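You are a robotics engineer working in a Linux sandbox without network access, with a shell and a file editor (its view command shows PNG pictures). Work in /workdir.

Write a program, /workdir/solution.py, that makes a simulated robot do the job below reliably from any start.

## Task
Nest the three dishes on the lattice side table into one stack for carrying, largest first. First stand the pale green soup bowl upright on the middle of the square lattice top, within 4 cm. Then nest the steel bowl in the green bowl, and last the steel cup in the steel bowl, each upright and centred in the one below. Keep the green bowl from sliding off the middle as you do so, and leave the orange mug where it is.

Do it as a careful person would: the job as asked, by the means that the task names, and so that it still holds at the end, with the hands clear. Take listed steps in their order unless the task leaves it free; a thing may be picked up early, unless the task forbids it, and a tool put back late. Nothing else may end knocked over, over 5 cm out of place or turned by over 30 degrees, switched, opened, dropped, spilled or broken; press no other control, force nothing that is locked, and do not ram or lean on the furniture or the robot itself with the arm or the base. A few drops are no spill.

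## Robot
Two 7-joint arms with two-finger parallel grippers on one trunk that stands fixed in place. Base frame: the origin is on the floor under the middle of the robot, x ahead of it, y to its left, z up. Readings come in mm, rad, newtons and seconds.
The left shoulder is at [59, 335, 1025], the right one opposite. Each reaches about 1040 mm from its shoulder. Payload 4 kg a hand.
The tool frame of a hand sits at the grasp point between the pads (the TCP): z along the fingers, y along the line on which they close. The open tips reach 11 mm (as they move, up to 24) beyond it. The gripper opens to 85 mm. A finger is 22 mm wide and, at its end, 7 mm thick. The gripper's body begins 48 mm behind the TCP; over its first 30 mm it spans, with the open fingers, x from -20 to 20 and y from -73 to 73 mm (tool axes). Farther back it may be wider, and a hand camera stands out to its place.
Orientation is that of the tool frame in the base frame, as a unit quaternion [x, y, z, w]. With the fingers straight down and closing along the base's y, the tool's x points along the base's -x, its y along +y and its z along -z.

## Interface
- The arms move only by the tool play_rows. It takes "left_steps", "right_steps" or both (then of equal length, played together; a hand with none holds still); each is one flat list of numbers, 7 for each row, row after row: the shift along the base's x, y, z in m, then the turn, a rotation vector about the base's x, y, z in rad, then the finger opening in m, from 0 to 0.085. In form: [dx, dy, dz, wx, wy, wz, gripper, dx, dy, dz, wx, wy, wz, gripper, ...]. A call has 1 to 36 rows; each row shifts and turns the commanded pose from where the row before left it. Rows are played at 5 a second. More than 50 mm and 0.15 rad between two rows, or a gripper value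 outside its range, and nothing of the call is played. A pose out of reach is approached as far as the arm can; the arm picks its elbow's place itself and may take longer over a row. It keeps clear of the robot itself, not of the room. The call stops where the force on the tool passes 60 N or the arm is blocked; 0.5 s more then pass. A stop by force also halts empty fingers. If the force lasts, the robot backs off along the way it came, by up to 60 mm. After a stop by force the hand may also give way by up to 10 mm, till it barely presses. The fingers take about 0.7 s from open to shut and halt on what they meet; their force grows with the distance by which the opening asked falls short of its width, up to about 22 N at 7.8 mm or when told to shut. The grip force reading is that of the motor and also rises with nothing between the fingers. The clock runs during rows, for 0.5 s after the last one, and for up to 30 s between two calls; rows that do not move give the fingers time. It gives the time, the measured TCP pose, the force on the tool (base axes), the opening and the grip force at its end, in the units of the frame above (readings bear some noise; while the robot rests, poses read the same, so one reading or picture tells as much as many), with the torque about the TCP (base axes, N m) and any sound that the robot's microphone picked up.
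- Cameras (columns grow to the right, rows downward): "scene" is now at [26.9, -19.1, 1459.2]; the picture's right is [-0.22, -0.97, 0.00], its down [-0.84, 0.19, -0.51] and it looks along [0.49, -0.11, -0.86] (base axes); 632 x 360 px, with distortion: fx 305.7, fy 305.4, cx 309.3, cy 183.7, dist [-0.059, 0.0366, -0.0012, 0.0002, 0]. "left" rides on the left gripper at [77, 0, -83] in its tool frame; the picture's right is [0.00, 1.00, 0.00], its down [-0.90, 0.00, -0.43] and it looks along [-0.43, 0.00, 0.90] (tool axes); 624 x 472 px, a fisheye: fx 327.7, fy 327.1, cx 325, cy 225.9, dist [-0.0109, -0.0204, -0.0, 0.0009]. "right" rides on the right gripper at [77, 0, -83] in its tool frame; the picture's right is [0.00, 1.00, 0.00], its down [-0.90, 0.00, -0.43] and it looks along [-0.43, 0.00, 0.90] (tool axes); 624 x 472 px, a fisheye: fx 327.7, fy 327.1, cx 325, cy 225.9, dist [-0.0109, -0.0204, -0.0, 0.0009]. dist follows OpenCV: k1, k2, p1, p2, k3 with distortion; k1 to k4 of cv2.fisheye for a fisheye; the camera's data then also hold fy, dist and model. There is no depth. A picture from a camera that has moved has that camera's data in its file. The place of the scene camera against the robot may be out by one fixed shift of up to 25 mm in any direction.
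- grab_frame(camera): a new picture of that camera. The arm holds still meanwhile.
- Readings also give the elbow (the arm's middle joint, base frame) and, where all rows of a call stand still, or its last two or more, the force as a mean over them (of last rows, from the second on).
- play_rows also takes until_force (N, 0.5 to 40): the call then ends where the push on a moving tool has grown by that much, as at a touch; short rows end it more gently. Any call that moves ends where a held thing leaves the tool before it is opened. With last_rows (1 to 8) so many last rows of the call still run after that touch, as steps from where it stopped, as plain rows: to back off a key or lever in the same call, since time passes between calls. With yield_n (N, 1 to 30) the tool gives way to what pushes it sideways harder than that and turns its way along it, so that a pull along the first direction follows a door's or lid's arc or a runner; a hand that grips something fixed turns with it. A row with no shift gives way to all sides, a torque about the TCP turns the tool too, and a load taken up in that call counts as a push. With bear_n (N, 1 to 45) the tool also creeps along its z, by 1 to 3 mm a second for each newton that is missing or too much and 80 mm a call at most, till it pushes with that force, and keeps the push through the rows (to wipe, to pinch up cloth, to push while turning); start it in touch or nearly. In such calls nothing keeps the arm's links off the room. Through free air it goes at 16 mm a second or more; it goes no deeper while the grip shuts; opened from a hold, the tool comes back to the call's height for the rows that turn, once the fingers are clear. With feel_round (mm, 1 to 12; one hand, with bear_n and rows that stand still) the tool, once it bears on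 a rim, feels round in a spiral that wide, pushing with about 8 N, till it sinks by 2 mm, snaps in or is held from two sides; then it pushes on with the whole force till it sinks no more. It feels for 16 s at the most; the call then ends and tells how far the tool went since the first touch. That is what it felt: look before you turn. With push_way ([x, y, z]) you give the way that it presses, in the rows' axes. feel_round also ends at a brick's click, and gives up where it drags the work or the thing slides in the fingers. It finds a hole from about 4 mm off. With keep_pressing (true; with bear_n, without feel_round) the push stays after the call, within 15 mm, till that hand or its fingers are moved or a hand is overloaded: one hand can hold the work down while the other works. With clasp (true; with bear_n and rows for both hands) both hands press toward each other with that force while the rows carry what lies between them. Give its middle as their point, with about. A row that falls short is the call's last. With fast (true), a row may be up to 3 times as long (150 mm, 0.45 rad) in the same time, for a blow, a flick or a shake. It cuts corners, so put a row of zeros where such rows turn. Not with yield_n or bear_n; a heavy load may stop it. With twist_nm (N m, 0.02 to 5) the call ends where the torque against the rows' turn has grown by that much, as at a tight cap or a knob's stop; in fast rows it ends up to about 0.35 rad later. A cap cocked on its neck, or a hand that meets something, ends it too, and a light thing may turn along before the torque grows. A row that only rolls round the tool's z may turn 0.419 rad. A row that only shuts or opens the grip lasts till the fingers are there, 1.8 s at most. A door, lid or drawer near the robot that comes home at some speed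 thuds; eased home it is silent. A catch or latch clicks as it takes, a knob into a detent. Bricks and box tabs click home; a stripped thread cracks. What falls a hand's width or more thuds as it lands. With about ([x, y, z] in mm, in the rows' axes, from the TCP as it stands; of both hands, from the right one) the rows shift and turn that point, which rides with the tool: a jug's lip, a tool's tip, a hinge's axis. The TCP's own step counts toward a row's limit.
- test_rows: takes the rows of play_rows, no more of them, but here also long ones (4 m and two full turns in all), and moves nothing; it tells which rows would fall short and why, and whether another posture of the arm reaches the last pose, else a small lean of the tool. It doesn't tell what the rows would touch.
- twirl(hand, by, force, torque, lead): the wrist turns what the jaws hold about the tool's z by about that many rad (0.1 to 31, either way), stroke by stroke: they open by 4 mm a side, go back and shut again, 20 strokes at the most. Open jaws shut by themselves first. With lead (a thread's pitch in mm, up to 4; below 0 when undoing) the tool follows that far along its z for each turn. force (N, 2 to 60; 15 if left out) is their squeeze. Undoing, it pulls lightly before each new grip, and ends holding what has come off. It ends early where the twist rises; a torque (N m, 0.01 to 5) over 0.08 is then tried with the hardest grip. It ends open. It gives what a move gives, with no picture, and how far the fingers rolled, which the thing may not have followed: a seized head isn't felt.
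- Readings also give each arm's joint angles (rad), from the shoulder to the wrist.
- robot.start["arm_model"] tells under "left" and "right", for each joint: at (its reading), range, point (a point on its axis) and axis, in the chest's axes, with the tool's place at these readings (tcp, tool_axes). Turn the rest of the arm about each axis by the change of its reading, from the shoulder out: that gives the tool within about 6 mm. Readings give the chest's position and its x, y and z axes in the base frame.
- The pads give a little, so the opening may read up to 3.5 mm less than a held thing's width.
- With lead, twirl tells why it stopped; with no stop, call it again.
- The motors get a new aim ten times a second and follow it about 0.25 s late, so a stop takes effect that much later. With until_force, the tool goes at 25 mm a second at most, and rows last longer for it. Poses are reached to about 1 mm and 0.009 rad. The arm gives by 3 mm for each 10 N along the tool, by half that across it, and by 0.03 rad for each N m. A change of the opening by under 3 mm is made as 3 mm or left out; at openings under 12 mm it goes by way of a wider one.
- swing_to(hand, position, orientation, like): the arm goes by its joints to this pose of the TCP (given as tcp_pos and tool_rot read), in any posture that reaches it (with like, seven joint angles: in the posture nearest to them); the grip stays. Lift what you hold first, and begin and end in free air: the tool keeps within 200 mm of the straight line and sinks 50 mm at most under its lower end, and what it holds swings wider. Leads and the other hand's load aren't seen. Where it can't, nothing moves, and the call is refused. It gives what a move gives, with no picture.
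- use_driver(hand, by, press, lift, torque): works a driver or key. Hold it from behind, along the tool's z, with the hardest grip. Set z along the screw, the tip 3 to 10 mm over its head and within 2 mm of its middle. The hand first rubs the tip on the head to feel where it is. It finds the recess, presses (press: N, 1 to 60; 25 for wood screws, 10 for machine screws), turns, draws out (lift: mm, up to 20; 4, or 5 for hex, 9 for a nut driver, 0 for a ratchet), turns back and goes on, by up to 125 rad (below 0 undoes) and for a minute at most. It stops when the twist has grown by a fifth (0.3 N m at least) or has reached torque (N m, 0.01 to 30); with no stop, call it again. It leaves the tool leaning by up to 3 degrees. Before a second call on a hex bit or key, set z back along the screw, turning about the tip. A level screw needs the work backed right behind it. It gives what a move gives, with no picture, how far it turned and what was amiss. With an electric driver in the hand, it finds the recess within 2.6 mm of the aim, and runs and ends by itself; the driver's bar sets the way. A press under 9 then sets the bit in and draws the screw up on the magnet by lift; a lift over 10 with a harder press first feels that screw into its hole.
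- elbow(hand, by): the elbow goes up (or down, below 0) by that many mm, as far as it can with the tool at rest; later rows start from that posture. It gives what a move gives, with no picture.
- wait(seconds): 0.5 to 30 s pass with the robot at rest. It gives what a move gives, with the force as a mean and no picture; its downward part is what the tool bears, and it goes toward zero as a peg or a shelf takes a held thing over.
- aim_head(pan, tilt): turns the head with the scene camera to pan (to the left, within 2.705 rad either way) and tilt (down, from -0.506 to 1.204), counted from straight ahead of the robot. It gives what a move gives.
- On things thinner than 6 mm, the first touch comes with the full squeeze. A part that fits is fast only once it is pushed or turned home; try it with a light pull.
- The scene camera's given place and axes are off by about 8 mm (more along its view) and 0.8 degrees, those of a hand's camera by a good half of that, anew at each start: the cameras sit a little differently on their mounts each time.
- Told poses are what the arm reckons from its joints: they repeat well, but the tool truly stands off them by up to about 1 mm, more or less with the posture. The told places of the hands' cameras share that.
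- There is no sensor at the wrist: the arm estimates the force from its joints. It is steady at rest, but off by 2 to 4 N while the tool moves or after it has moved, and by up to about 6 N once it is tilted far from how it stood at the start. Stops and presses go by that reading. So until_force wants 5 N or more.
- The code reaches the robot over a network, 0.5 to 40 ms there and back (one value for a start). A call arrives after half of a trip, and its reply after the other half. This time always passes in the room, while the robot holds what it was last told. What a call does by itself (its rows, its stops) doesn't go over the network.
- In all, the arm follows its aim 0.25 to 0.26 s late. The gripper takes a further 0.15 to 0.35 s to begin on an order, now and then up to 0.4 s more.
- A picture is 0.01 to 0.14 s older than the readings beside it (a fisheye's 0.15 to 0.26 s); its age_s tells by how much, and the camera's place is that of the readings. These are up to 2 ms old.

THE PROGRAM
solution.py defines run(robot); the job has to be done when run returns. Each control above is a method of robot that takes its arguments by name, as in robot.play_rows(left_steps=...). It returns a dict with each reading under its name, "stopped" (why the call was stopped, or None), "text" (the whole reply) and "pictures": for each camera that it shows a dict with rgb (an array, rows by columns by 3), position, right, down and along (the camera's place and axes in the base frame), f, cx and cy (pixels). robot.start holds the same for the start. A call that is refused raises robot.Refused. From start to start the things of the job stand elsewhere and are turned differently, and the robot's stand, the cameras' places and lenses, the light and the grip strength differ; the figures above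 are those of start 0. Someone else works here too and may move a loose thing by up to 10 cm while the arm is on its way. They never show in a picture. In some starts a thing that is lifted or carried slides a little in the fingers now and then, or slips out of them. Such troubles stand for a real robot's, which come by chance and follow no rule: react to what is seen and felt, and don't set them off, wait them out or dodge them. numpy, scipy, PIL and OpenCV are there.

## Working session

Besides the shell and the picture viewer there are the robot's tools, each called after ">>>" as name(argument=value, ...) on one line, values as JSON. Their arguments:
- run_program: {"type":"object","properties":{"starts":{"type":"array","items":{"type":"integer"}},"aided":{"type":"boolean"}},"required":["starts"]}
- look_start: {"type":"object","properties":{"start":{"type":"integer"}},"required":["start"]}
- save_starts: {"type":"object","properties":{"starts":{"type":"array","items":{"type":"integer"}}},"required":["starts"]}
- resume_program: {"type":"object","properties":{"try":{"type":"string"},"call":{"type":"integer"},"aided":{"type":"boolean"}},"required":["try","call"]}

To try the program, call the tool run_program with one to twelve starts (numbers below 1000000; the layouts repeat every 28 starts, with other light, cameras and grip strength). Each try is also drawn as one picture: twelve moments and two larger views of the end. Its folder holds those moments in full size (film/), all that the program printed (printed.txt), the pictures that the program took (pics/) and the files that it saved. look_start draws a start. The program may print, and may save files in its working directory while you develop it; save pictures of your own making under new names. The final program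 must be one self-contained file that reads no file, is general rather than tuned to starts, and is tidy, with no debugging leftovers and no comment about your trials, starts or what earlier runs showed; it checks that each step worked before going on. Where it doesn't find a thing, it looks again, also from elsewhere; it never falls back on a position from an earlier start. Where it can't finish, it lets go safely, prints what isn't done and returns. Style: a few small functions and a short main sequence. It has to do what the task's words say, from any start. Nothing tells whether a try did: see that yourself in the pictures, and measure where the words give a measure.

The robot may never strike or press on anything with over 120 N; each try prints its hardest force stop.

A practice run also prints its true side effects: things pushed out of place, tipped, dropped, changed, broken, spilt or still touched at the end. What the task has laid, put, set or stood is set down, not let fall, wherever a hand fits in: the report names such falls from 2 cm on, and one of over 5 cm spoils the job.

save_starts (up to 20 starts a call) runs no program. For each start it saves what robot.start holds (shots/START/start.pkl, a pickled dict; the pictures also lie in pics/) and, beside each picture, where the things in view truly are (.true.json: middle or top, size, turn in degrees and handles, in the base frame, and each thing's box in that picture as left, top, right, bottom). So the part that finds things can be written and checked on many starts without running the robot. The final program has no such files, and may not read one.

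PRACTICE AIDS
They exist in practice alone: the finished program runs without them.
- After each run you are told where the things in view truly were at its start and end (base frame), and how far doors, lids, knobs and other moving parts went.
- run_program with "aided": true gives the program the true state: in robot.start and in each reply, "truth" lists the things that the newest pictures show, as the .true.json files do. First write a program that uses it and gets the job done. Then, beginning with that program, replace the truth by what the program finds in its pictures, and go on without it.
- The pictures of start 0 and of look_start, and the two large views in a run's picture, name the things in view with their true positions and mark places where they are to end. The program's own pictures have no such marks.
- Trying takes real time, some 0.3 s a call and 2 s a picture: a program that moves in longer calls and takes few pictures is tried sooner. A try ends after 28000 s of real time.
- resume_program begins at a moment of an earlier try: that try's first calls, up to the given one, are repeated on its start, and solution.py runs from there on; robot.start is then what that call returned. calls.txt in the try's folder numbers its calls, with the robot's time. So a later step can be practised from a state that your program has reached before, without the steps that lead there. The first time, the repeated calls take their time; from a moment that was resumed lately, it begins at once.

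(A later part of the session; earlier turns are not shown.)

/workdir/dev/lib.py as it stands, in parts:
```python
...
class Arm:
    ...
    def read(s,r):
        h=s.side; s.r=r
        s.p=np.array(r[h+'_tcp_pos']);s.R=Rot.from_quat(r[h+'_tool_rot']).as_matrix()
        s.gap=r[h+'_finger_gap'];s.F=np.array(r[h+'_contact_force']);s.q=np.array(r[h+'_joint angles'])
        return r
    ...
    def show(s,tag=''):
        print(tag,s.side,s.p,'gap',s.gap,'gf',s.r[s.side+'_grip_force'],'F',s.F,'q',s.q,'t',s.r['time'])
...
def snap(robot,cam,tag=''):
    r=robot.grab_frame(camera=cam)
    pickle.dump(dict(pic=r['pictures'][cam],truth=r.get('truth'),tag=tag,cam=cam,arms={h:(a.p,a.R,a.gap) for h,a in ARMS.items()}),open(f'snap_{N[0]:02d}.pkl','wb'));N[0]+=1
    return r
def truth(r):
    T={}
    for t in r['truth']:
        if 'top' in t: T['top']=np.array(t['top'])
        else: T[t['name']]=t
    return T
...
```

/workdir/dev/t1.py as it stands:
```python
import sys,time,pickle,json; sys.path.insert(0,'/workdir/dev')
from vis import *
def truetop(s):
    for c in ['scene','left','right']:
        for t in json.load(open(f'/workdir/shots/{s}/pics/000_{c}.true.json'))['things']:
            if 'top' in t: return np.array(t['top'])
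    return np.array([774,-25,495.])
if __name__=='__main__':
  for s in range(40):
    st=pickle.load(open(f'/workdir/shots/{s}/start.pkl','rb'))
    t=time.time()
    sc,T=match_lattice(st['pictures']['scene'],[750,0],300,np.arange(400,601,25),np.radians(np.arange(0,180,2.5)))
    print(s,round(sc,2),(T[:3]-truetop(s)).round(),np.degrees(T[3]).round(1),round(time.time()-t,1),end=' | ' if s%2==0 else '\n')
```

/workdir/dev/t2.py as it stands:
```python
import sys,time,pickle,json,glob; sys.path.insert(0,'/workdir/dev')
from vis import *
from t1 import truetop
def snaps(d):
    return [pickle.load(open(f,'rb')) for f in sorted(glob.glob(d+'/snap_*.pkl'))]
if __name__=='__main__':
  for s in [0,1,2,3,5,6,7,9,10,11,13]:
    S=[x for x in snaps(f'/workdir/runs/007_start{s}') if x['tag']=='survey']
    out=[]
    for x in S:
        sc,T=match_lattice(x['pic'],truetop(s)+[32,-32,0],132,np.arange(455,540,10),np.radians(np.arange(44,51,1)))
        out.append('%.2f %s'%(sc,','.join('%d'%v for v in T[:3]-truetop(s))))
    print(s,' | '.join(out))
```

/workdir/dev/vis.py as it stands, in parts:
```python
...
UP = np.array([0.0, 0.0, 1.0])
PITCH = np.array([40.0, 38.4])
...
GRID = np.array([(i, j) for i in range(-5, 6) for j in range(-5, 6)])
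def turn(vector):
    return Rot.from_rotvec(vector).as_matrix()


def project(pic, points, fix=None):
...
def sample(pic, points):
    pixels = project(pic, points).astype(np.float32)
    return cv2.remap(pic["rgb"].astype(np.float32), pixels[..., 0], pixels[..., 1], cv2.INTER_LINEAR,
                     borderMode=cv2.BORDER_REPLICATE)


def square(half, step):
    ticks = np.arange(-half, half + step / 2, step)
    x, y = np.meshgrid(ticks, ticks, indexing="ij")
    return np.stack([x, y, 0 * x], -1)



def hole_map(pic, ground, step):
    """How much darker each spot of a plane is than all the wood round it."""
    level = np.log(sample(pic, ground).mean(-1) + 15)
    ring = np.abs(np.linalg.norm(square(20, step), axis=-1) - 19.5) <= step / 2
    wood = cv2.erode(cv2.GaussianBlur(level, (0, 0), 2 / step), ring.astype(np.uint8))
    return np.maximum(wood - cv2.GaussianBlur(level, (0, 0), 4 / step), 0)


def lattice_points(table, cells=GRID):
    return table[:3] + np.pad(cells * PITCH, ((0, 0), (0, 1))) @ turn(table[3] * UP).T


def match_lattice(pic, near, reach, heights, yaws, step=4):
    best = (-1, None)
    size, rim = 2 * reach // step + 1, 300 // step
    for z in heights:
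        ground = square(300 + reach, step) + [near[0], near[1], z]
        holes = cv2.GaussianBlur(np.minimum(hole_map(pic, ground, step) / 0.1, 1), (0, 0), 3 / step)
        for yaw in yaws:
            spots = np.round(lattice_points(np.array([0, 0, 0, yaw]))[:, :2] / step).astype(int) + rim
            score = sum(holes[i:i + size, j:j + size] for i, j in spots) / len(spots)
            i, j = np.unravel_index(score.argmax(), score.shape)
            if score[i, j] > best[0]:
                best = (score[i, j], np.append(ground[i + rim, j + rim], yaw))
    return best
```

```bash
cd /workdir && python3 - <<'E'
s=open('dev/vis.py').read()
a=s.index('def match_lattice')
s=s[:a]+'''
def match_lattice(pics, near, reach, heights, yaws, step=4):
    best = (-1, None)
    size, rim = 2 * reach // step + 1, 300 // step
    for z in heights:
        ground = square(300 + reach, step) + [near[0], near[1], z]
        holes = np.mean([np.minimum(hole_map(pic, ground, step) / 0.1, 1) for pic in pics], 0)
        holes = cv2.GaussianBlur(holes, (0, 0), 3 / step)
        for yaw in yaws:
            spots = np.round(lattice_points(np.array([0, 0, 0, yaw]))[:, :2] / step).astype(int) + rim
            score = sum(holes[i:i + size, j:j + size] for i, j in spots) / len(spots)
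            i, j = np.unravel_index(score.argmax(), score.shape)
            if score[i, j] > best[0]:
                best = (score[i, j], np.append(ground[i + rim, j + rim], yaw))
    return best


def find_holes(pic, table):
    """Cells of the lattice that show as clean holes, and their pixels."""
    patch = square(21, 1.5)
    frame = np.abs(patch).max(-1) > 17
    patch = patch @ turn(table[3] * UP).T
    cells, spots = [], []
    for cell, spot in zip(GRID, lattice_points(table)):
        for _ in range(3):
            level = np.log(sample(pic, spot + patch).mean(-1) + 15)
            wood = np.median(level[frame])
            dark = np.clip((wood - level - 0.05) / 0.12, 0, 1) * ~frame + 1e-9
            spot = spot + np.tensordot(dark, patch) / dark.sum()
        if 230 < dark.sum() * 1.5 ** 2 < 640 and np.abs(level[frame] - wood).max() < 0.25:
            cells.append(cell)
            spots.append(spot)
    return np.reshape(cells, (-1, 2)), project(pic, np.reshape(spots, (-1, 3)))
'''
open('dev/vis.py','w').write(s)
E
cat > dev/t3.py <<'E'
import sys,time,pickle,json,glob; sys.path.insert(0,'/workdir/dev')
import vis
from vis import *
from t1 import truetop
from t2 import snaps
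np.set_printoptions(suppress=True,linewidth=200)
def calib(S,T0,free=False):
    obs=[]
    for x in S:
        sc,T=match_lattice([x['pic']],T0,16,T0[2]+np.arange(-25,26,10),T0[3]+np.radians([-1,0,1]))
        obs.append((x,*find_holes(x['pic'],T)))
    sig=np.array([4,4,4,.008,.008,.008,*([0.02,5,5] if free else [1e-6,1e-4,1e-4])])
    def res(v):
        fix={'left':v[6:15]*sig,'right':v[15:24]*sig}
        r=[(project(x['pic'],lattice_points(v[:4],c*v[4:6]),fix[x['cam']])-px).ravel() for x,c,px in obs]
        return np.concatenate(r+[v[6:]*1.5])
    o=least_squares(res,np.r_[T0,1,1,np.zeros(18)],loss='soft_l1',f_scale=0.7,x_scale='jac')
    v=o.x
    return v,sig,obs,o.fun
if __name__=='__main__':
 for free in (False,True):
  for s in [0,1,2,3,6,7,9,10,11,13]:
    S=[x for x in snaps(f'/workdir/runs/007_start{s}') if x['tag']=='survey']
    v,sig,obs,r=calib(S,np.r_[truetop(s),np.radians(47)],free)
    sc=[1,1,1,57.3,57.3,57.3,100,1,1]
    n=9 if free else 6
    print(s,(v[:3]-truetop(s)).round(1),np.degrees(v[3]).round(2),(v[4:6]*PITCH).round(2),'n',sum(len(o[1]) for o in obs),'med',np.median(abs(r)).round(2),(v[6:15]*sig*sc).round(1)[:n],(v[15:]*sig*sc).round(1)[:n])
E
python3 dev/t3.py
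```

```text
0 [0.4 0.2 3.9] 46.93 [40.   38.04] n 434 med 0.79 [ 4.2  6.5  2.9  0.9  0.3 -0. ] [-0.2 -0.9  2.8  0.   0.1  0.2]
1 [-2.5 -0.1  4. ] 47.32 [40.2  38.32] n 361 med 0.73 [  9.4   0.2 -14.1  -0.8  -0.3   0.1] [-8.9 -1.5 -1.5 -0.3  0.2  0. ]
2 [-0.6  0.2 -2.6] 46.77 [40.16 38.23] n 458 med 0.44 [ 0.4  1.5 -6.5  0.3 -0.1  0.4] [-0.4 -0.8 -2.8  0.   0.4  0.1]
3 [-0.6  0.2  3.3] 47.04 [40.58 38.71] n 463 med 0.67 [ -6.2   0.8 -14.4   0.6   0.1  -0.4] [-0.8  0.7 -6.2 -0.6  0.5  0. ]
6 [ 0.5 -1.   4.9] 46.03 [40.3  38.24] n 503 med 0.66 [ -8.5  -0.8 -16.5  -0.9   0.    0.9] [-6.3 -2.1  2.7  0.4  1.5  0.8]
7 [-0.4 -0.   1.7] 47.03 [39.85 37.84] n 357 med 0.48 [ -0.2 -14.3  -3.1  -1.7   0.2   0. ] [ 2.6  2.9 -4.5  0.1  0.1  0. ]
9 [-0.6 -0.2  3.7] 47.33 [40.48 38.38] n 423 med 0.56 [ 2.9 -2.5  9.5 -0.  -0.1  0.2] [  1.1  -0.1 -12.   -0.4  -0.3  -0.9]
10 [-2.1  0.1  9. ] 46.7 [41.01 38.97] n 451 med 0.78 [ -5.2 -12.5 -10.9  -1.2   0.5   0.5] [ -7.5   1.7 -20.4  -0.3   0.    0. ]
11 [-2.4 -1.5  8.4] 48.2 [40.36 38.21] n 472 med 0.71 [ 7.   0.8 -7.   0.2 -0.3 -0.6] [  5.1   1.6 -12.6  -0.1   0.   -1.3]
13 [0.2 0.6 2.7] 47.28 [39.7  37.71] n 425 med 0.56 [ 6.3 -1.4  0.2 -0.1 -0.5 -0.2] [-6.1  3.7  4.4 -0.3  0.3 -0.6]
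0 [0.4 0.2 3.9] 46.91 [39.96 38.  ] n 434 med 0.8 [ 4.2  6.5  3.6  0.7  0.4 -0.  -0.1  0.7  1. ] [-0.4 -1.   2.   0.1 -0.   0.2  0.3 -0.8 -0.4]
1 [-2.6 -0.1  4.6] 47.35 [40.58 38.67] n 361 med 0.76 [  9.8  -2.4 -13.1  -0.1  -0.1   0.1  -1.1   1.7  -6.1] [-9.5 -1.4  0.4 -0.4  0.  -0.  -1.4 -1.2  0.3]
2 [-0.6  0.2 -2.6] 46.79 [40.15 38.23] n 458 med 0.44 [ 0.4  1.7 -9.1  0.3 -0.1  0.4  0.6 -0.1  0.2] [-0.8 -0.5 -1.7 -0.3  0.   0.1 -0.2 -2.6  2. ]
3 [-0.6  0.1  3.4] 47.04 [40.97 39.06] n 463 med 0.65 [ -6.3   0.7 -14.7   0.5   0.   -0.4  -0.8  -0.2   0.4] [-2.  -0.4 -3.7 -0.  -0.1  0.  -1.4 -4.2 -3.8]
6 [ 0.5 -1.   5.1] 45.97 [40.56 38.46] n 503 med 0.65 [-8.  -2.5 -9.7 -0.2  0.1  0.9 -2.1  0.6 -4.9] [-7.  -1.9  1.3  0.2  0.5  0.8 -0.3 -5.9  1. ]
7 [-0.4  0.1  1.5] 47.05 [39.98 37.98] n 357 med 0.48 [ -0.1 -15.7  -5.5  -0.4   0.3  -0.    0.3   0.8  -8.5] [ 2.4  2.5 -1.2  0.1  0.1 -0.  -1.  -0.1 -0.3]
9 [-0.6 -0.3  3.6] 47.38 [40.57 38.46] n 423 med 0.56 [ 3.6 -2.5  8.   0.   0.2  0.2  0.2  2.6 -0.3] [ 1.4 -0.7 -8.8 -0.1 -0.  -1.  -0.9  1.6 -1.9]
10 [-2.   0.1  9. ] 46.77 [41.33 39.26] n 451 med 0.78 [ -5.  -13.5 -11.8  -0.6   0.5   0.4  -0.5   0.5  -4. ] [ -8.6   0.9 -15.1   0.1  -0.3  -0.1  -1.8  -2.4  -2.4]
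11 [-2.4 -1.5  8.7] 48.2 [40.66 38.48] n 472 med 0.73 [ 6.5  0.3 -3.5  0.2 -0.5 -0.6 -1.5 -1.3 -0.2] [  4.9   1.4 -13.5   0.3  -0.1  -1.3  -0.5  -0.6  -2.3]
13 [0.2 0.5 2.5] 47.27 [39.34 37.37] n 425 med 0.53 [ 6.6 -1.3 -0.2 -0.  -0.2 -0.2  0.9  1.7 -0.2] [-6.4  3.1  2.4  0.   0.1 -0.6  1.3 -1.9 -2. ]
```

```bash
cd /workdir && cat > dev/e4.py <<'E'
import builtins
LOG=open('log.txt','w')
def print(*a): builtins.print(*a,file=LOG,flush=True)
def look_pose(pt,az,pitch,dist,spin=0):
    R=frame(az,pitch+np.arctan2(.43,.9))
    al=R@[-.43,0,.9]
    R=Rot.from_rotvec(al*spin).as_matrix()@R
    return np.array(pt)-al*dist-R@[77,0,-83],R
def swing(a,p,R):
    try:
        r=a.read(a.robot.swing_to(hand=a.side,position=[float(v) for v in p],orientation=Rot.from_matrix(R).as_quat().tolist(),like=[0.4,1.1,0,1.4,0,0.3,0]))
        a.show('swing err %.1f %s'%(np.linalg.norm(a.p-p),r['stopped']))
    except a.robot.Refused as e: print('REFUSED',e)
def run(robot):
    T=truth(robot.start)
    arms={h:Arm(robot,h) for h in ('left','right')}
    top=T['top'] if 'top' in T else np.array([774,-25,495.])
    for h,a in arms.items(): snap(robot,h,'survey')
    for h,a in arms.items():
        sg=1 if h=='left' else -1
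        swing(a,*look_pose(top,-sg*0.95,0.72,480));a.read(robot.wait(seconds=0.5));snap(robot,h,'survey')
    for h,a in arms.items():
        sg=1 if h=='left' else -1
        for az,pitch,dist,spin in[(-0.6,0.3,400,0.9),(-0.5,0.1,430,-0.0),(-0.5,0.3,330,-0.9)]:
            swing(a,*look_pose(top,sg*az,pitch,dist,sg*spin));a.read(robot.wait(seconds=0.5));snap(robot,h,'survey')
        swing(a,*look_pose(top,-sg*0.95,0.72,480))
E
cat dev/lib.py dev/e4.py > solution.py
```

```text
(no output)
```

>>> run_program(starts=[1,2,4,5,6,7,10,11,12,24], aided=true)

```text
start 1: the program ran to its end; ended at 58 s after 28 calls; force stops 0; side effects: none; picture: runs/008_start1/film.png
truly, at the start (base frame, mm): soup bowl middle [703.0, -116.0, 526.0], turned 24.0 degrees; lattice tray top [704.0, -25.0, 495.0], turned -135.0 degrees; steel rice bowl middle [564.0, 25.0, 523.0], turned -29.0 degrees; steel cup middle [678.0, 89.0, 535.0], turned 137.0 degrees
truly, at the end (base frame, mm): soup bowl middle [703.0, -116.0, 526.0], turned 24.0 degrees; lattice tray top [704.0, -25.0, 495.0], turned -135.0 degrees; steel rice bowl middle [564.0, 25.0, 523.0], turned -29.0 degrees; steel cup middle [678.0, 89.0, 535.0], turned 137.0 degrees; lattice tray middle [704.0, -25.0, 491.0], turned -133.0 degrees

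start 2: the program ran to its end; ended at 56 s after 28 calls; force stops 0; side effects: none; picture: runs/008_start2/film.png
truly, at the start (base frame, mm): soup bowl middle [887.0, -154.0, 526.0], turned 37.0 degrees; lattice tray top [810.0, 11.0, 495.0], turned -135.0 degrees; steel rice bowl middle [602.0, -15.0, 523.0], turned -144.0 degrees; steel cup middle [852.0, 154.0, 535.0], turned -106.0 degrees; lattice tray middle [810.0, 11.0, 491.0], turned -133.0 degrees
truly, at the end (base frame, mm): soup bowl middle [887.0, -154.0, 526.0], turned 37.0 degrees; lattice tray top [810.0, 11.0, 495.0], turned -135.0 degrees; steel rice bowl middle [602.0, -15.0, 523.0], turned -144.0 degrees; steel cup middle [852.0, 154.0, 535.0], turned -106.0 degrees; lattice tray middle [810.0, 11.0, 491.0], turned -133.0 degrees

start 4: the program ran to its end; ended at 62 s after 28 calls; force stops 0; side effects: none; picture: runs/008_start4/film.png
truly, at the start (base frame, mm): soup bowl middle [769.0, -154.0, 526.0], turned 55.0 degrees; lattice tray top [739.0, 81.0, 495.0], turned -135.0 degrees; steel rice bowl middle [639.0, 222.0, 523.0], turned -125.0 degrees; steel cup middle [803.0, 222.0, 535.0], turned -83.0 degrees; radio tuning dial middle [666.0, -997.0, 889.0], turned to 0.0 degrees (shut 0.0, open 240.0)
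truly, at the end (base frame, mm): soup bowl middle [769.0, -154.0, 526.0], turned 55.0 degrees; lattice tray top [739.0, 81.0, 495.0], turned -135.0 degrees; steel rice bowl middle [639.0, 222.0, 523.0], turned -125.0 degrees; steel cup middle [803.0, 222.0, 535.0], turned -83.0 degrees; lattice tray middle [739.0, 81.0, 491.0], turned -133.0 degrees
truly, parts that move: radio tuning dial turns from 0 (shut) to 240 (open) degrees: 0 at the start, 0 to 0 on the way, 0 at the end

start 5: the program ran to its end; ended at 62 s after 28 calls; force stops 0; side effects: none; picture: runs/008_start5/film.png
truly, at the start (base frame, mm): soup bowl middle [680.0, -95.0, 526.0], turned 112.0 degrees; lattice tray top [739.0, 81.0, 495.0], turned -135.0 degrees; steel rice bowl middle [585.0, 93.0, 523.0], turned 111.0 degrees; steel cup middle [717.0, 247.0, 535.0], turned 147.0 degrees; lattice tray middle [739.0, 81.0, 491.0], turned -133.0 degrees
truly, at the end (base frame, mm): soup bowl middle [680.0, -95.0, 526.0], turned 112.0 degrees; lattice tray top [739.0, 81.0, 495.0], turned -135.0 degrees; steel rice bowl middle [585.0, 93.0, 523.0], turned 111.0 degrees; steel cup middle [717.0, 247.0, 535.0], turned 147.0 degrees; lattice tray middle [739.0, 81.0, 491.0], turned -133.0 degrees

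start 6: the program ran to its end; ended at 58 s after 28 calls; force stops 0; side effects: none; picture: runs/008_start6/film.png
truly, at the start (base frame, mm): soup bowl middle [836.0, -119.0, 526.0], turned 147.0 degrees; lattice tray top [774.0, 46.0, 495.0], turned -135.0 degrees; steel rice bowl middle [563.0, 51.0, 523.0], turned -148.0 degrees; steel cup middle [847.0, 243.0, 535.0], turned 22.0 degrees
truly, at the end (base frame, mm): soup bowl middle [836.0, -119.0, 526.0], turned 147.0 degrees; lattice tray top [774.0, 46.0, 495.0], turned -135.0 degrees; steel rice bowl middle [563.0, 51.0, 523.0], turned -148.0 degrees; steel cup middle [847.0, 243.0, 535.0], turned 22.0 degrees; lattice tray middle [774.0, 46.0, 491.0], turned -133.0 degrees

start 7: the program ran to its end; ended at 57 s after 28 calls; force stops 0; side effects: none; picture: runs/008_start7/film.png
truly, at the start (base frame, mm): soup bowl middle [742.0, -100.0, 526.0], turned 36.0 degrees; lattice tray top [739.0, 11.0, 495.0], turned -135.0 degrees; steel rice bowl middle [651.0, 67.0, 523.0], turned 152.0 degrees; steel cup middle [707.0, 201.0, 535.0], turned 164.0 degrees
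truly, at the end (base frame, mm): soup bowl middle [742.0, -100.0, 526.0], turned 36.0 degrees; lattice tray top [739.0, 11.0, 495.0], turned -135.0 degrees; steel rice bowl middle [651.0, 67.0, 523.0], turned 152.0 degrees; steel cup middle [707.0, 201.0, 535.0], turned 164.0 degrees; lattice tray middle [739.0, 11.0, 491.0], turned -133.0 degrees

start 10: the program ran to its end; ended at 58 s after 28 calls; force stops 0; side effects: none; picture: runs/008_start10/film.png
truly, at the start (base frame, mm): soup bowl middle [732.0, -123.0, 526.0], turned -99.0 degrees; lattice tray top [704.0, 46.0, 495.0], turned -135.0 degrees; steel rice bowl middle [608.0, 161.0, 523.0], turned 41.0 degrees; steel cup middle [752.0, 240.0, 535.0], turned 68.0 degrees; lattice tray middle [704.0, 46.0, 491.0], turned -133.0 degrees
truly, at the end (base frame, mm): soup bowl middle [732.0, -123.0, 526.0], turned -99.0 degrees; lattice tray top [704.0, 46.0, 495.0], turned -135.0 degrees; steel rice bowl middle [608.0, 161.0, 523.0], turned 41.0 degrees; steel cup middle [752.0, 240.0, 535.0], turned 68.0 degrees; lattice tray middle [704.0, 46.0, 491.0], turned -133.0 degrees

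start 11: the program ran to its end; ended at 57 s after 28 calls; force stops 0; side effects: none; picture: runs/008_start11/film.png
truly, at the start (base frame, mm): soup bowl middle [682.0, -189.0, 526.0], turned -121.0 degrees; lattice tray top [704.0, -25.0, 495.0], turned -135.0 degrees; steel rice bowl middle [479.0, -66.0, 523.0], turned 36.0 degrees; steel cup middle [544.0, 50.0, 535.0], turned -34.0 degrees; lattice tray middle [704.0, -25.0, 491.0], turned -133.0 degrees
truly, at the end (base frame, mm): soup bowl middle [682.0, -189.0, 526.0], turned -121.0 degrees; lattice tray top [704.0, -25.0, 495.0], turned -135.0 degrees; steel rice bowl middle [479.0, -66.0, 523.0], turned 36.0 degrees; steel cup middle [544.0, 50.0, 535.0], turned -34.0 degrees; lattice tray middle [704.0, -25.0, 491.0], turned -133.0 degrees

start 12: the program ran to its end; ended at 58 s after 28 calls; force stops 0; side effects: none; picture: runs/008_start12/film.png
truly, at the start (base frame, mm): soup bowl middle [666.0, -24.0, 526.0], turned 48.0 degrees; lattice tray top [704.0, 46.0, 495.0], turned -135.0 degrees; steel rice bowl middle [490.0, 49.0, 523.0], turned 149.0 degrees; steel cup middle [777.0, 135.0, 535.0], turned 76.0 degrees; lattice tray middle [704.0, 46.0, 491.0], turned -133.0 degrees
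truly, at the end (base frame, mm): soup bowl middle [666.0, -24.0, 526.0], turned 48.0 degrees; lattice tray top [704.0, 46.0, 495.0], turned -135.0 degrees; steel rice bowl middle [490.0, 49.0, 523.0], turned 149.0 degrees; steel cup middle [777.0, 135.0, 535.0], turned 76.0 degrees; lattice tray middle [704.0, 46.0, 491.0], turned -133.0 degrees

start 24: the program ran to its end; ended at 55 s after 28 calls; force stops 0; side effects: none; picture: runs/008_start24/film.png
truly, at the start (base frame, mm): soup bowl middle [673.0, -38.0, 526.0], turned -63.0 degrees; lattice tray top [668.0, 11.0, 495.0], turned -135.0 degrees; steel rice bowl middle [436.0, -33.0, 523.0], turned -171.0 degrees; steel cup middle [665.0, 227.0, 535.0], turned 145.0 degrees
truly, at the end (base frame, mm): soup bowl middle [673.0, -38.0, 526.0], turned -63.0 degrees; lattice tray top [668.0, 11.0, 495.0], turned -135.0 degrees; steel rice bowl middle [436.0, -33.0, 523.0], turned -171.0 degrees; steel cup middle [665.0, 227.0, 535.0], turned 145.0 degrees; lattice tray middle [668.0, 11.0, 491.0], turned -133.0 degrees
```

```bash
cd /workdir; cut -c1-150 runs/008_start4/log.txt | sed 's/gap.*q/q/'; grep -c REFUSED runs/008*/log.txt | tr '\n' ' '; sed -i 's/for s in \[0,1,2,3,6,7,9,10,11,13\]/for s in [1,2,4,5,6,7,10,11,12,24]/; s/007_start/008_start/' dev/t3.py; python3 dev/t3.py
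```

```text
swing err 0.3 None left [582.4 300.3 751.4] q [-0.538  1.176 -0.03   1.897  1.503 -1.134 -0.066] t 8.6
swing err 0.6 None right [ 582.5 -138.8  751.6] q [-0.592  1.353 -0.641  2.044  0.976 -0.654  0.522] t 18.6
swing err 0.3 None left [666.5 162.7 766.5] q [-0.546  1.288 -1.056  1.52   0.761  0.503  1.075] t 25.1
swing err 1.1 None left [681.1 111.5 811.3] q [ 0.134  0.819 -0.241  1.646  0.274  0.168 -0.007] t 29.8
swing err 0.7 None left [651.3  99.5 700.1] q [ 0.806  1.072  0.394  1.77  -0.565 -0.202 -0.569] t 33.7
swing err 0.6 None left [582.7 300.4 751.5] q [-0.524  1.175 -0.012  1.894  1.504 -1.148 -0.082] t 41.4
swing err 0.7 None right [666.   -0.  766.5] q [-0.155  1.208 -0.86   1.436  0.641  0.339  0.895] t 44.9
swing err 0.2 None right [681.5  49.8 810.8] q [ 0.541  0.911 -0.033  1.381  0.164  0.311 -0.194] t 49.7
swing err 0.7 None right [651.   63.  699.5] q [ 1.239  1.33   0.897  1.384 -0.874  0.33  -0.745] t 54.4
swing err 0.2 None right [ 582.2 -138.6  751.4] q [-0.586  1.349 -0.637  2.047  0.962 -0.656  0.538] t 61.6
runs/008_start1/log.txt:0 runs/008_start10/log.txt:0 runs/008_start11/log.txt:0 runs/008_start12/log.txt:0 runs/008_start2/log.txt:0 runs/008_start24/log.txt:0 runs/008_start4/log.txt:0 runs/008_start5/log.txt:0 runs/008_start6/log.txt:0 runs/008_start7/log.txt:0 1 [-1.2 -0.2 -0. ] 46.91 [40.15 38.2 ] n 481 med 0.2 [ 5.6  4.5 -7.9 -0.2 -0.1  0.7] [-6.7  0.   3.2 -0.1  0.   0.3]
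2 [-0.1 -0.2 -1.8] 46.72 [40.36 38.42] n 572 med 0.26 [-1.2 -1.3 -9.4 -0.  -0.   0.5] [-0.  -0.8 -5.7  0.2  0.3  0.2]
4 [-0.1  1.1  0.4] 47.11 [40.05 38.04] n 615 med 0.28 [ 4.5  1.8  0.8 -0.8  0.4 -0.4] [ 2.9 -2.6  5.1  0.2  0.4 -0. ]
5 [-0.4  2.4  0.3] 46.86 [40.02 38.01] n 487 med 0.26 [ 1.5 -0.5  0.6  0.   0.1 -0.3] [ -2.9   2.1 -13.9  -0.2   0.2  -0. ]
6 [ 0.7 -0.6 -1.6] 46.92 [40.11 38.14] n 636 med 0.24 [-6.8  3.7 -9.  -0.4 -0.4  0. ] [ 1.3 -0.9 11.5  0.1  0.5 -0.1]
7 [-0.4  0.3 -0.2] 47.03 [40.08 38.12] n 445 med 0.14 [ 1.2 -2.9 -3.1 -0.3 -0.1 -0.2] [ 1.7  0.7 -5.8 -0.2  0.1 -0. ]
10 [-0.7 -0.8  2.9] 47.11 [39.86 37.86] n 573 med 0.47 [-0.7 -5.7  7.5 -0.4 -0.2 -0.1] [-3.2  3.8 -2.3 -0.1 -0.4 -0.3]
11 [-0.6  1.5  0.2] 47.09 [39.94 37.95] n 589 med 0.2 [ 1.   1.8  2.6  0.3 -0.   0.4] [ 2.4 -0.8  0.2 -0.2  0.4  0.1]
12 [-0.6 -0.3  0.6] 47.04 [40.23 38.23] n 525 med 0.21 [ 1.7  1.1 -9.9 -0.3 -0.4  0. ] [ 1.   2.8 -7.5 -0.2 -0.2 -0.5]
24 [-0.6 -0.5  0. ] 46.96 [40.15 38.19] n 586 med 0.17 [ 0.2 -4.1 -4.2  0.2  0.5 -0.1] [-2.9 -1.   6.3  0.2 -0.3  0.7]
1 [-1.1 -0.2 -0.1] 46.89 [40.14 38.19] n 481 med 0.2 [ 5.8  4.2 -8.3 -0.  -0.   0.8  0.1  0.2 -1.1] [-6.9  0.2  2.4 -0.1  0.   0.3  0.2 -0.4  0.5]
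2 [-0.1 -0.3 -1.7] 46.68 [40.37 38.42] n 572 med 0.25 [-1.5 -1.1 -5.   0.   0.2  0.5 -1.   0.6 -0. ] [-0.1 -0.7 -6.   0.   0.1  0.2  0.  -1.2  0.8]
4 [0.  1.2 0.4] 47.07 [39.98 37.98] n 615 med 0.26 [ 5.1  1.3 -1.3 -0.3  0.  -0.4  0.6 -1.3 -3.4] [ 2.4 -2.6  5.3  0.3 -0.2  0.   0.1 -3.6 -0.5]
5 [-0.3  2.4  0.2] 46.81 [40.01 38.01] n 487 med 0.26 [ 1.3 -0.8  1.4  0.2  0.1 -0.2 -0.2 -0.2 -1.2] [ -3.5   1.9 -18.4  -0.1   0.   -0.    1.   -1.5  -0.7]
6 [ 0.8 -0.6 -1.5] 46.94 [40.09 38.13] n 636 med 0.24 [ -6.6   3.5 -10.2  -0.1  -0.3   0.    0.3   0.6  -1.9] [ 1.8 -1.  13.5  0.2  0.2 -0.1 -0.4 -1.2 -0.4]
7 [-0.3  0.3 -0.2] 47.02 [40.07 38.1 ] n 445 med 0.14 [ 1.3 -3.1 -3.9 -0.1 -0.1 -0.2  0.2 -0.2 -1. ] [ 1.4  0.5 -6.2 -0.1 -0.  -0.   0.1 -1.2 -0.8]
10 [-0.5 -0.8  2.6] 47.07 [39.8  37.83] n 573 med 0.45 [ 0.9 -7.   0.7  0.2 -0.1 -0.1  1.6  2.  -4.5] [-3.7  3.5 -3.2 -0.1 -0.7 -0.3  0.4 -1.8 -0.3]
11 [-0.5  1.5 -0.1] 47.03 [39.92 37.93] n 589 med 0.2 [ 1.4  1.8  0.3  0.2 -0.1  0.4  0.6 -0.1  0.4] [ 1.6 -0.9 -3.3 -0.4  0.   0.1  0.8 -2.8  0.6]
12 [-0.5 -0.3  0.6] 47.04 [40.22 38.23] n 525 med 0.2 [  2.2   1.  -11.5  -0.1  -0.1   0.    0.4   2.2  -1. ] [ 0.8  2.7 -7.9 -0.2 -0.4 -0.5  0.1 -1.1 -0.1]
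24 [-0.6 -0.5  0.1] 46.96 [40.15 38.19] n 586 med 0.17 [ 0.2 -4.1 -4.3  0.3  0.4 -0.1  0.  -0.9 -0.6] [-2.7 -1.1  6.9  0.2 -0.3  0.7 -0.1  0.1 -0. ]
```

```bash
cd /workdir && cat > dev/p1.py <<'E'
"""Nests a green bowl, a steel bowl and a steel cup on the middle of a lattice side table.

Lengths are in mm and angles in rad, in the base frame. A dish's pose is its rim: the middle of the
circle and its axis. The lattice serves as the pattern that the cameras are calibrated on.
"""
from collections import namedtuple

import cv2
import numpy as np
from scipy.optimize import least_squares
from scipy.spatial.transform import Rotation

# flare: lean of the wall; floor: how far it raises the next dish; depth: of the finger tips under the rim
Dish = namedtuple("Dish", "name radius height flare floor depth pinched")
GREEN = Dish("green bowl", 70.5, 61, 0.31, 9, 24, True)
STEEL = Dish("steel bowl", 49, 55, 0.05, 4, 19, True)
CUP = Dish("steel cup", 34, 80, 0.0, 0, 22, False)
MUG = Dish("orange mug", 39, 92, 0.0, 0, 0, False)
DISHES = (GREEN, STEEL, CUP)

Rim = namedtuple("Rim", "middle axis score")
Table = namedtuple("Table", "middle yaw")

UP = np.array([0.0, 0.0, 1.0])
PITCH = np.array([40.0, 38.0])
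CELLS = np.array([(i, j) for i in range(-5, 6) for j in range(-5, 6)])
MOUNT_DOUBT = np.array([4, 4, 8, 0.008, 0.008, 0.008])


# ---------------------------------------------------------------- geometry

def turn(vector):
    return Rotation.from_rotvec(vector).as_matrix()


def unit(vectors):
    return vectors / (np.linalg.norm(vectors, axis=-1, keepdims=True) + 1e-9)


def level(azimuth):
    return np.stack([np.cos(azimuth), np.sin(azimuth), 0 * azimuth], -1)


def square(half, step):
    """A level grid of points round the origin."""
    ticks = np.arange(-half, half + step / 2, step)
    x, y = np.meshgrid(ticks, ticks, indexing="ij")
    return np.stack([x, y, 0 * x], -1)


def remounted(pic, fix):
    """The picture with its camera shifted and turned, in the camera's own axes."""
    axes = np.array([pic["right"], pic["down"], pic["along"]])
    right, down, along = turn(fix[3:]).T @ axes
    return dict(pic, position=pic["position"] + fix[:3] @ axes, right=right, down=down, along=along)


def project(pic, points):
    """Pixels of points, with the radial part of the lens's distortion."""
    local = (points - pic["position"]) @ np.array([pic["right"], pic["down"], pic["along"]]).T
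    off = np.hypot(local[..., 0], local[..., 1]) + 1e-9
    angle, k = np.minimum(np.arctan2(off, local[..., 2]), 1.3), pic["dist"]
    r, terms = (angle, k[:4]) if pic["model"] == "fisheye" else (np.tan(angle), (k[0], k[1], k[4]))
    scale = r * np.polyval([*terms[::-1], 1], r * r) / off
    return local[..., :2] * scale[..., None] * [pic["f"], pic["fy"]] + [pic["cx"], pic["cy"]]


def sample(image, pixels):
    return cv2.remap(image, pixels.astype(np.float32), None, cv2.INTER_LINEAR)


def blur(image, sigma):
    return cv2.GaussianBlur(image, (0, 0), sigma)


# ---------------------------------------------------------------- the lattice

def brightness(pic, points):
    return np.log(sample(pic["rgb"], project(pic, points)).mean(-1, dtype=np.float32) + 15)


def hole_places(table, cells=CELLS):
    return table.middle + np.pad(cells * PITCH, ((0, 0), (0, 1))) @ turn(table.yaw * UP).T


def hole_map(pic, plane, step):
    """Where a spot of the plane is darker than all the wood round it, from 0 to 1."""
    light = brightness(pic, plane)
    ring = np.abs(np.linalg.norm(square(20, step), axis=-1) - 19.5) <= step / 2
    wood = cv2.erode(blur(light, 2 / step), ring.astype(np.uint8))
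    return np.clip((wood - blur(light, 4 / step)) / 0.1, 0, 1)


def match_lattice(pics, near, reach, rises, turns, step=4):
    """The table within reach of `near` that puts most holes where the pictures show them, and its score."""
    best, size, edge = (near, 0), 2 * reach // step + 1, 300 // step
    for rise in rises:
        plane = square(300 + reach, step) + near.middle + rise * UP
        holes = blur(np.mean([hole_map(pic, plane, step) for pic in pics], 0), 3 / step)
        for yaw in near.yaw + np.radians(turns):
            spots = np.round(hole_places(Table(0, yaw))[:, :2] / step).astype(int) + edge
            score = sum(holes[i:i + size, j:j + size] for i, j in spots) / len(spots)
            i, j = np.unravel_index(score.argmax(), score.shape)
            if score[i, j] > best[1]:
                best = Table(plane[i + edge, j + edge], yaw), score[i, j]
    return best


def find_holes(pic, table):
    """The cells of the lattice that show as clean holes, and their pixels."""
    patch = square(21, 1.5)
    frame = np.abs(patch).max(-1) > 17
    patch = patch @ turn(table.yaw * UP).T
    cells, spots = [], []
    for cell, spot in zip(CELLS, hole_places(table)):
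        for _ in range(3):
            light = brightness(pic, spot + patch)
            shade = np.median(light[frame]) - light
            dark = np.clip((shade - 0.05) / 0.12, 0, 1) * ~frame + 1e-9
            spot = spot + np.tensordot(dark, patch) / dark.sum()
        if 100 < dark.sum() < 285 and np.abs(shade[frame]).max() < 0.25:
            cells.append(cell)
            spots.append(spot)
    return np.reshape(cells, (-1, 2)), project(pic, np.reshape(spots, (-1, 3)))


def holes_near(pic, table):
    """The holes in one picture, numbered as in `table` though its camera may be a little off."""
    own, score = match_lattice([pic], table, 28, range(-24, 25, 8), [-1, 0, 1])
    cells, pixels = find_holes(pic, own)
    slip = np.round(((own.middle - table.middle) @ turn(table.yaw * UP))[:2] / PITCH)
    return (cells + slip, pixels) if score > 0.2 else (cells[:0], pixels[:0])


def calibrate(shots, table):
    """Fits the table and the mount of each camera to the holes in (camera, picture) pairs."""
    holes = [holes_near(pic, table) for _, pic in shots]
    cameras = sorted({camera for camera, _ in shots})

    def unpack(v):
        return Table(v[:3], v[3]), dict(zip(cameras, v[4:].reshape(-1, 6) * MOUNT_DOUBT))

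    def misses(v):
        fit, fixes = unpack(v)
        return np.concatenate([(project(remounted(pic, fixes[camera]), hole_places(fit, cells)) - pixels).ravel()
                               for (camera, pic), (cells, pixels) in zip(shots, holes)] + [v[4:]])

    start = np.r_[table.middle, table.yaw, np.zeros(6 * len(cameras))]
    found = least_squares(misses, start, loss="soft_l1", f_scale=0.5, x_scale="jac")
    return *unpack(found.x), np.mean(np.abs(found.fun) < 1)


# ---------------------------------------------------------------- rims

def edge_field(pic, sigma):
    """Edges evened out for contrast, as double-angle vectors, so that dark to light equals light to dark."""
    tone = blur(np.sqrt(pic["rgb"].astype(np.float32) + 8), 0.8)
    gx, gy = cv2.Sobel(tone, -1, 1, 0, scale=1 / 8), cv2.Sobel(tone, -1, 0, 1, scale=1 / 8)
    size = np.sqrt((gx * gx + gy * gy).sum(-1)) + 1e-6
    field = np.dstack([(gx * gx - gy * gy).sum(-1), (2 * gx * gy).sum(-1)])
    return blur(field / (size * (blur(size, 3) + 0.06))[..., None], sigma) * np.hypot(1, sigma / 1.4) / 2


def circle(middles, axes, radius, count=60):
    side = unit(np.cross(axes, [0.3, 0.9, 0.1]))
    angles = np.arange(count)[:, None] * 2 * np.pi / count
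    return middles[:, None] + radius * (side[:, None] * np.cos(angles) + np.cross(axes, side)[:, None] * np.sin(angles))


def rim_scorer(pics, dish, near, softness):
    """A function that tells, for many poses of a rim, how well edges run along it in each picture."""
    fields = [edge_field(pic, max(0.6, softness * pic["f"] / np.linalg.norm(near - pic["position"]))) for pic in pics]

    def scores(middles, axes):
        points, result = circle(middles, axes, dish.radius), []
        for pic, field in zip(pics, fields):
            pixels = project(pic, points)
            u, v = np.moveaxis(unit(np.roll(pixels, 1, 1) - np.roll(pixels, -1, 1)), -1, 0)
            edges = sample(field, pixels)
            result.append(np.minimum(edges[..., 0] * (v * v - u * u) - edges[..., 1] * 2 * u * v, 1).mean(1))
        return np.array(result)
    return scores


def fit_rim(pics, dish, guess, shift, rise=0.0, tilt=0.0):
    """The best rim round a guess, by a narrowing random search over about that shift, rise and tilt."""
    random = np.random.default_rng(0)
    spread = np.array([shift, shift, rise, tilt, tilt, tilt])
    poses = np.r_[guess.middle, guess.axis][None]
    for softness, rounds in ((3, 4), (1, 5)):
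        scores = rim_scorer(pics, dish, guess.middle, softness)
        for _ in range(rounds):
            tries = poses[random.integers(len(poses), size=1500)] + random.normal(size=(1500, 6)) * spread
            poses = np.vstack([poses, tries])
            poses[:, 3:] = unit(poses[:, 3:])
            each = scores(poses[:, :3], poses[:, 3:])
            order = np.argsort(-each.sum(0))[:20]
            poses, spread = poses[order], spread * 0.6
    return Rim(poses[0, :3], poses[0, 3:], each[:, order[0]])
E
cat > dev/t4.py <<'E'
import sys,time,pickle,json,glob,os; sys.path.insert(0,'/workdir/dev')
from p1 import *
np.set_printoptions(suppress=True,linewidth=200)
NAMES={GREEN:'soup bowl',STEEL:'steel rice bowl',CUP:'steel cup'}
def snaps(d): return [pickle.load(open(f,'rb')) for f in sorted(glob.glob(d+'/snap_*.pkl'))]
def start(s): return pickle.load(open(f'/workdir/shots/{s}/start.pkl','rb'))
def true0(s):
    T={}
    for c in ['scene','left','right']:
        for t in json.load(open(f'/workdir/shots/{s}/pics/000_{c}.true.json'))['things']:
            T['top' if 'top' in t else t['name']]=t
    return T
def cal(s):
    f=f'/workdir/dev/cal{s}.pkl'
    if os.path.exists(f): return pickle.load(open(f,'rb'))
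    S=snaps(f'/workdir/runs/008_start{s}')
    t,sc=match_lattice([start(s)['pictures']['scene']],Table(np.array([750,0,500.]),0),300,range(-100,101,25),np.arange(0,180,2.5))
    t,sc=match_lattice([S[5]['pic']],t,80,range(-48,49,8),range(-3,4))
    t,fix,good=calibrate([(x['cam'],x['pic']) for x in S],t)
    t2,sc=match_lattice([remounted(x['pic'],fix[x['cam']]) for x in S],t,120,[0],[0])
    print(s,(t.middle-true0(s)['top']['top']).round(1),(t2.middle-t.middle),round(sc,2),round(good,2),fix['left'][:3].round(1),fix['right'][:3].round(1))
    pickle.dump((t,fix),open(f,'wb'));return t,fix
if __name__=='__main__':
  rad={d:[] for d in NAMES}
  for s in [1,2,4,5,6,7,10,11,12,24]:
    t,fix=cal(s)
    S=snaps(f'/workdir/runs/008_start{s}')
    pics=[remounted(x['pic'],fix[x['cam']]) for x in S[2:]]
    T=true0(s);out=[]
    for d,n in NAMES.items():
        c=np.array([*T[n]['centre'][:2],T[n]['foot_top_z'][1]])
        r=fit_rim(pics,d,Rim(c,UP,0),4,3)
        rs=np.arange(-4,4.1,.5)
        sc=[rim_scorer(pics,d._replace(radius=d.radius+x),c,0.5)(r.middle[None],UP[None]).mean() for x in rs]
        rad[d].append(sc)
        out.append('%s %.2f'%(((r.middle-c)@turn(np.radians(T[n]['yaw'])*UP)).round(1),r.score.mean()))
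    print(s,*out,sep=' | ')
  for d in rad: print(d.name,rs[np.mean(rad[d],0).argmax()],np.mean(rad[d],0).round(2))
E
time python3 dev/t4.py
```

```text
1 [-1.1 -0.2 -0.4] [0. 0. 0.] 0.51 0.9 [ 5.8  4.3 -6. ] [-6.9  0.2  5.2]
1 | [ 0.5 -0.3 -0.4] 0.48 | [-0.4 -1.1  0.2] 0.56 | [-1.2  1.4 -1.9] 0.67
2 [ 0.  -0.1 -2.5] [0. 0. 0.] 0.59 0.91 [-1.1 -2.2 -5.1] [-1.  -1.2 -1.4]
2 | [-0.3 -0.1 -1.2] 0.57 | [-1.5 -1.5 -0.6] 0.54 | [ 0.9  1.5 -2.8] 0.75
4 [2.2 2.5 1.9] [0. 0. 0.] 0.49 0.52 [26.3  3.1 -4. ] [-0.7 -1.7  5.8]
4 | [1.4 2.2 3. ] 0.43 | [-1.8  1.9  3.2] 0.50 | [1.2 2.4 3.4] 0.59
5 [-0.4  2.4  0.2] [0. 0. 0.] 0.54 0.92 [ 1.4 -0.4  0.8] [ -3.    2.2 -13.8]
5 | [ 2.7 -1.9  0.9] 0.49 | [ 2.1 -1.3  1.3] 0.55 | [ 0.2 -1.9 -1.4] 0.68
6 [ 0.8 -1.5  0.3] [0. 0. 0.] 0.59 0.81 [-8.5  7.  -7.2] [ 1.9 -1.6 11.3]
6 | [-0.6  0.7  0.7] 0.54 | [-0.6  0.3 -0. ] 0.52 | [ 0.3 -2.5 -0.8] 0.74
7 [-0.3  0.3 -0.3] [0. 0. 0.] 0.53 0.94 [ 1.5 -3.1 -2.1] [ 1.5  0.8 -4.8]
7 | [ 1.4 -1.1 -0.6] 0.49 | [0.7 0.5 0. ] 0.66 | [ 0.5 -0.8 -2.7] 0.61
10 [-0.8 -0.7  3.2] [0. 0. 0.] 0.58 0.85 [-1.1 -5.8  6. ] [-3.3  3.8 -3.9]
10 | [0.  1.7 3.4] 0.48 | [-1.3 -0.7  3.2] 0.61 | [-1.7  0.2  2. ] 0.76
11 [-0.6  1.5  0.2] [0. 0. 0.] 0.59 0.94 [0.9 1.9 2.1] [ 2.5 -0.6 -0.2]
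11 | [-2.9  0.5  0.6] 0.53 | [1.4 0.2 1.8] 0.47 | [ 0.1  0.4 -0.5] 0.50
12 [-0.3 -0.4  0.4] [0. 0. 0.] 0.55 0.9 [ 2.2  0.7 -7.2] [ 0.5  2.6 -5.1]
12 | [ 1.3 -2.3 -1.3] 0.36 | [-0.9  0.3  0.9] 0.51 | [-0.9 -0.6 -0.7] 0.70
24 [-0.4 -0.5 -0.1] [0. 0. 0.] 0.62 0.9 [ 0.5 -4.1 -2.4] [-3.3 -1.   8. ]
24 | [0.7 0.4 0.1] 0.50 | [-0.1 -1.6  1.3] 0.47 | [-0.   0.2 -1.3] 0.68
green bowl 0.5 [0.18 0.2  0.23 0.27 0.31 0.36 0.4  0.44 0.47 0.48 0.48 0.46 0.44 0.41 0.39 0.35 0.32]
steel bowl 0.5 [0.13 0.15 0.19 0.23 0.29 0.36 0.43 0.48 0.52 0.53 0.52 0.49 0.45 0.41 0.36 0.31 0.26]
steel cup -1.0 [0.27 0.34 0.43 0.51 0.59 0.65 0.68 0.67 0.64 0.58 0.52 0.46 0.4  0.34 0.29 0.23 0.18]
real	2m13.522s
user	2m4.059s
sys	0m6.130s
```

```bash
cd /workdir && cat > dev/t5.py <<'E'
from t4 import *
for s in (4,6):
    S=snaps(f'/workdir/runs/008_start{s}')
    t=Table(np.array(true0(s)['top']['top']),np.radians(47))
    for x in S:
        own,score=match_lattice([x['pic']],t,28,range(-24,25,8),[-1,0,1])
        print(s,x['cam'],own.middle-t.middle,round(score,2),len(find_holes(x['pic'],own)[0]),x['pic']['position'])
E
cd dev; python3 t5.py
```

```text
4 left [-12.  -8.   0.] 0.58 66 [505.9 348.5 961.8]
4 right [8. 0. 0.] 0.34 37 [ 359.3 -619.4  917. ]
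4 left [8. 0. 8.] 0.56 59 [555.4 337.  854.9]
4 right [-8.  0.  0.] 0.65 67 [ 556.3 -175.7  854.5]
4 left [ 4. -4.  8.] 0.64 64 [642.2 147.3 876.1]
4 left [12.  4.  0.] 0.63 61 [701.5 101.6 921.9]
4 left [ 4. 12.  0.] 0.56 54 [653.6 127.2 809.9]
4 right [-8. -4.  8.] 0.66 70 [642.5  15.1 875.9]
4 right [-8.  4.  8.] 0.7 73 [702.2  61.  921.5]
4 right [-4.  8.  8.] 0.59 60 [653.9  34.8 809. ]
6 left [  0.  12. -16.] 0.51 52 [419.3 222.1 892. ]
6 right [ 0. -8.  8.] 0.63 68 [ 503.2 -288.9  954.6]
6 left [ -4. -12.   0.] 0.6 69 [590.3 302.1 855. ]
6 right [-12.  -8.   8.] 0.62 70 [ 590.8 -210.2  854.7]
6 left [-8. -8. -8.] 0.63 62 [676.5 112.3 876.3]
6 left [  4. -12.  -8.] 0.63 61 [736.9  66.3 921.7]
6 left [12. -8. -8.] 0.59 56 [689.   92.1 810.2]
6 right [-8. -4.  8.] 0.69 72 [677.6 -19.5 875.9]
6 right [-4.  0. 16.] 0.64 73 [736.8  26.  921.5]
6 right [-4.  4. 16.] 0.59 54 [689.1   0.3 809.2]
```

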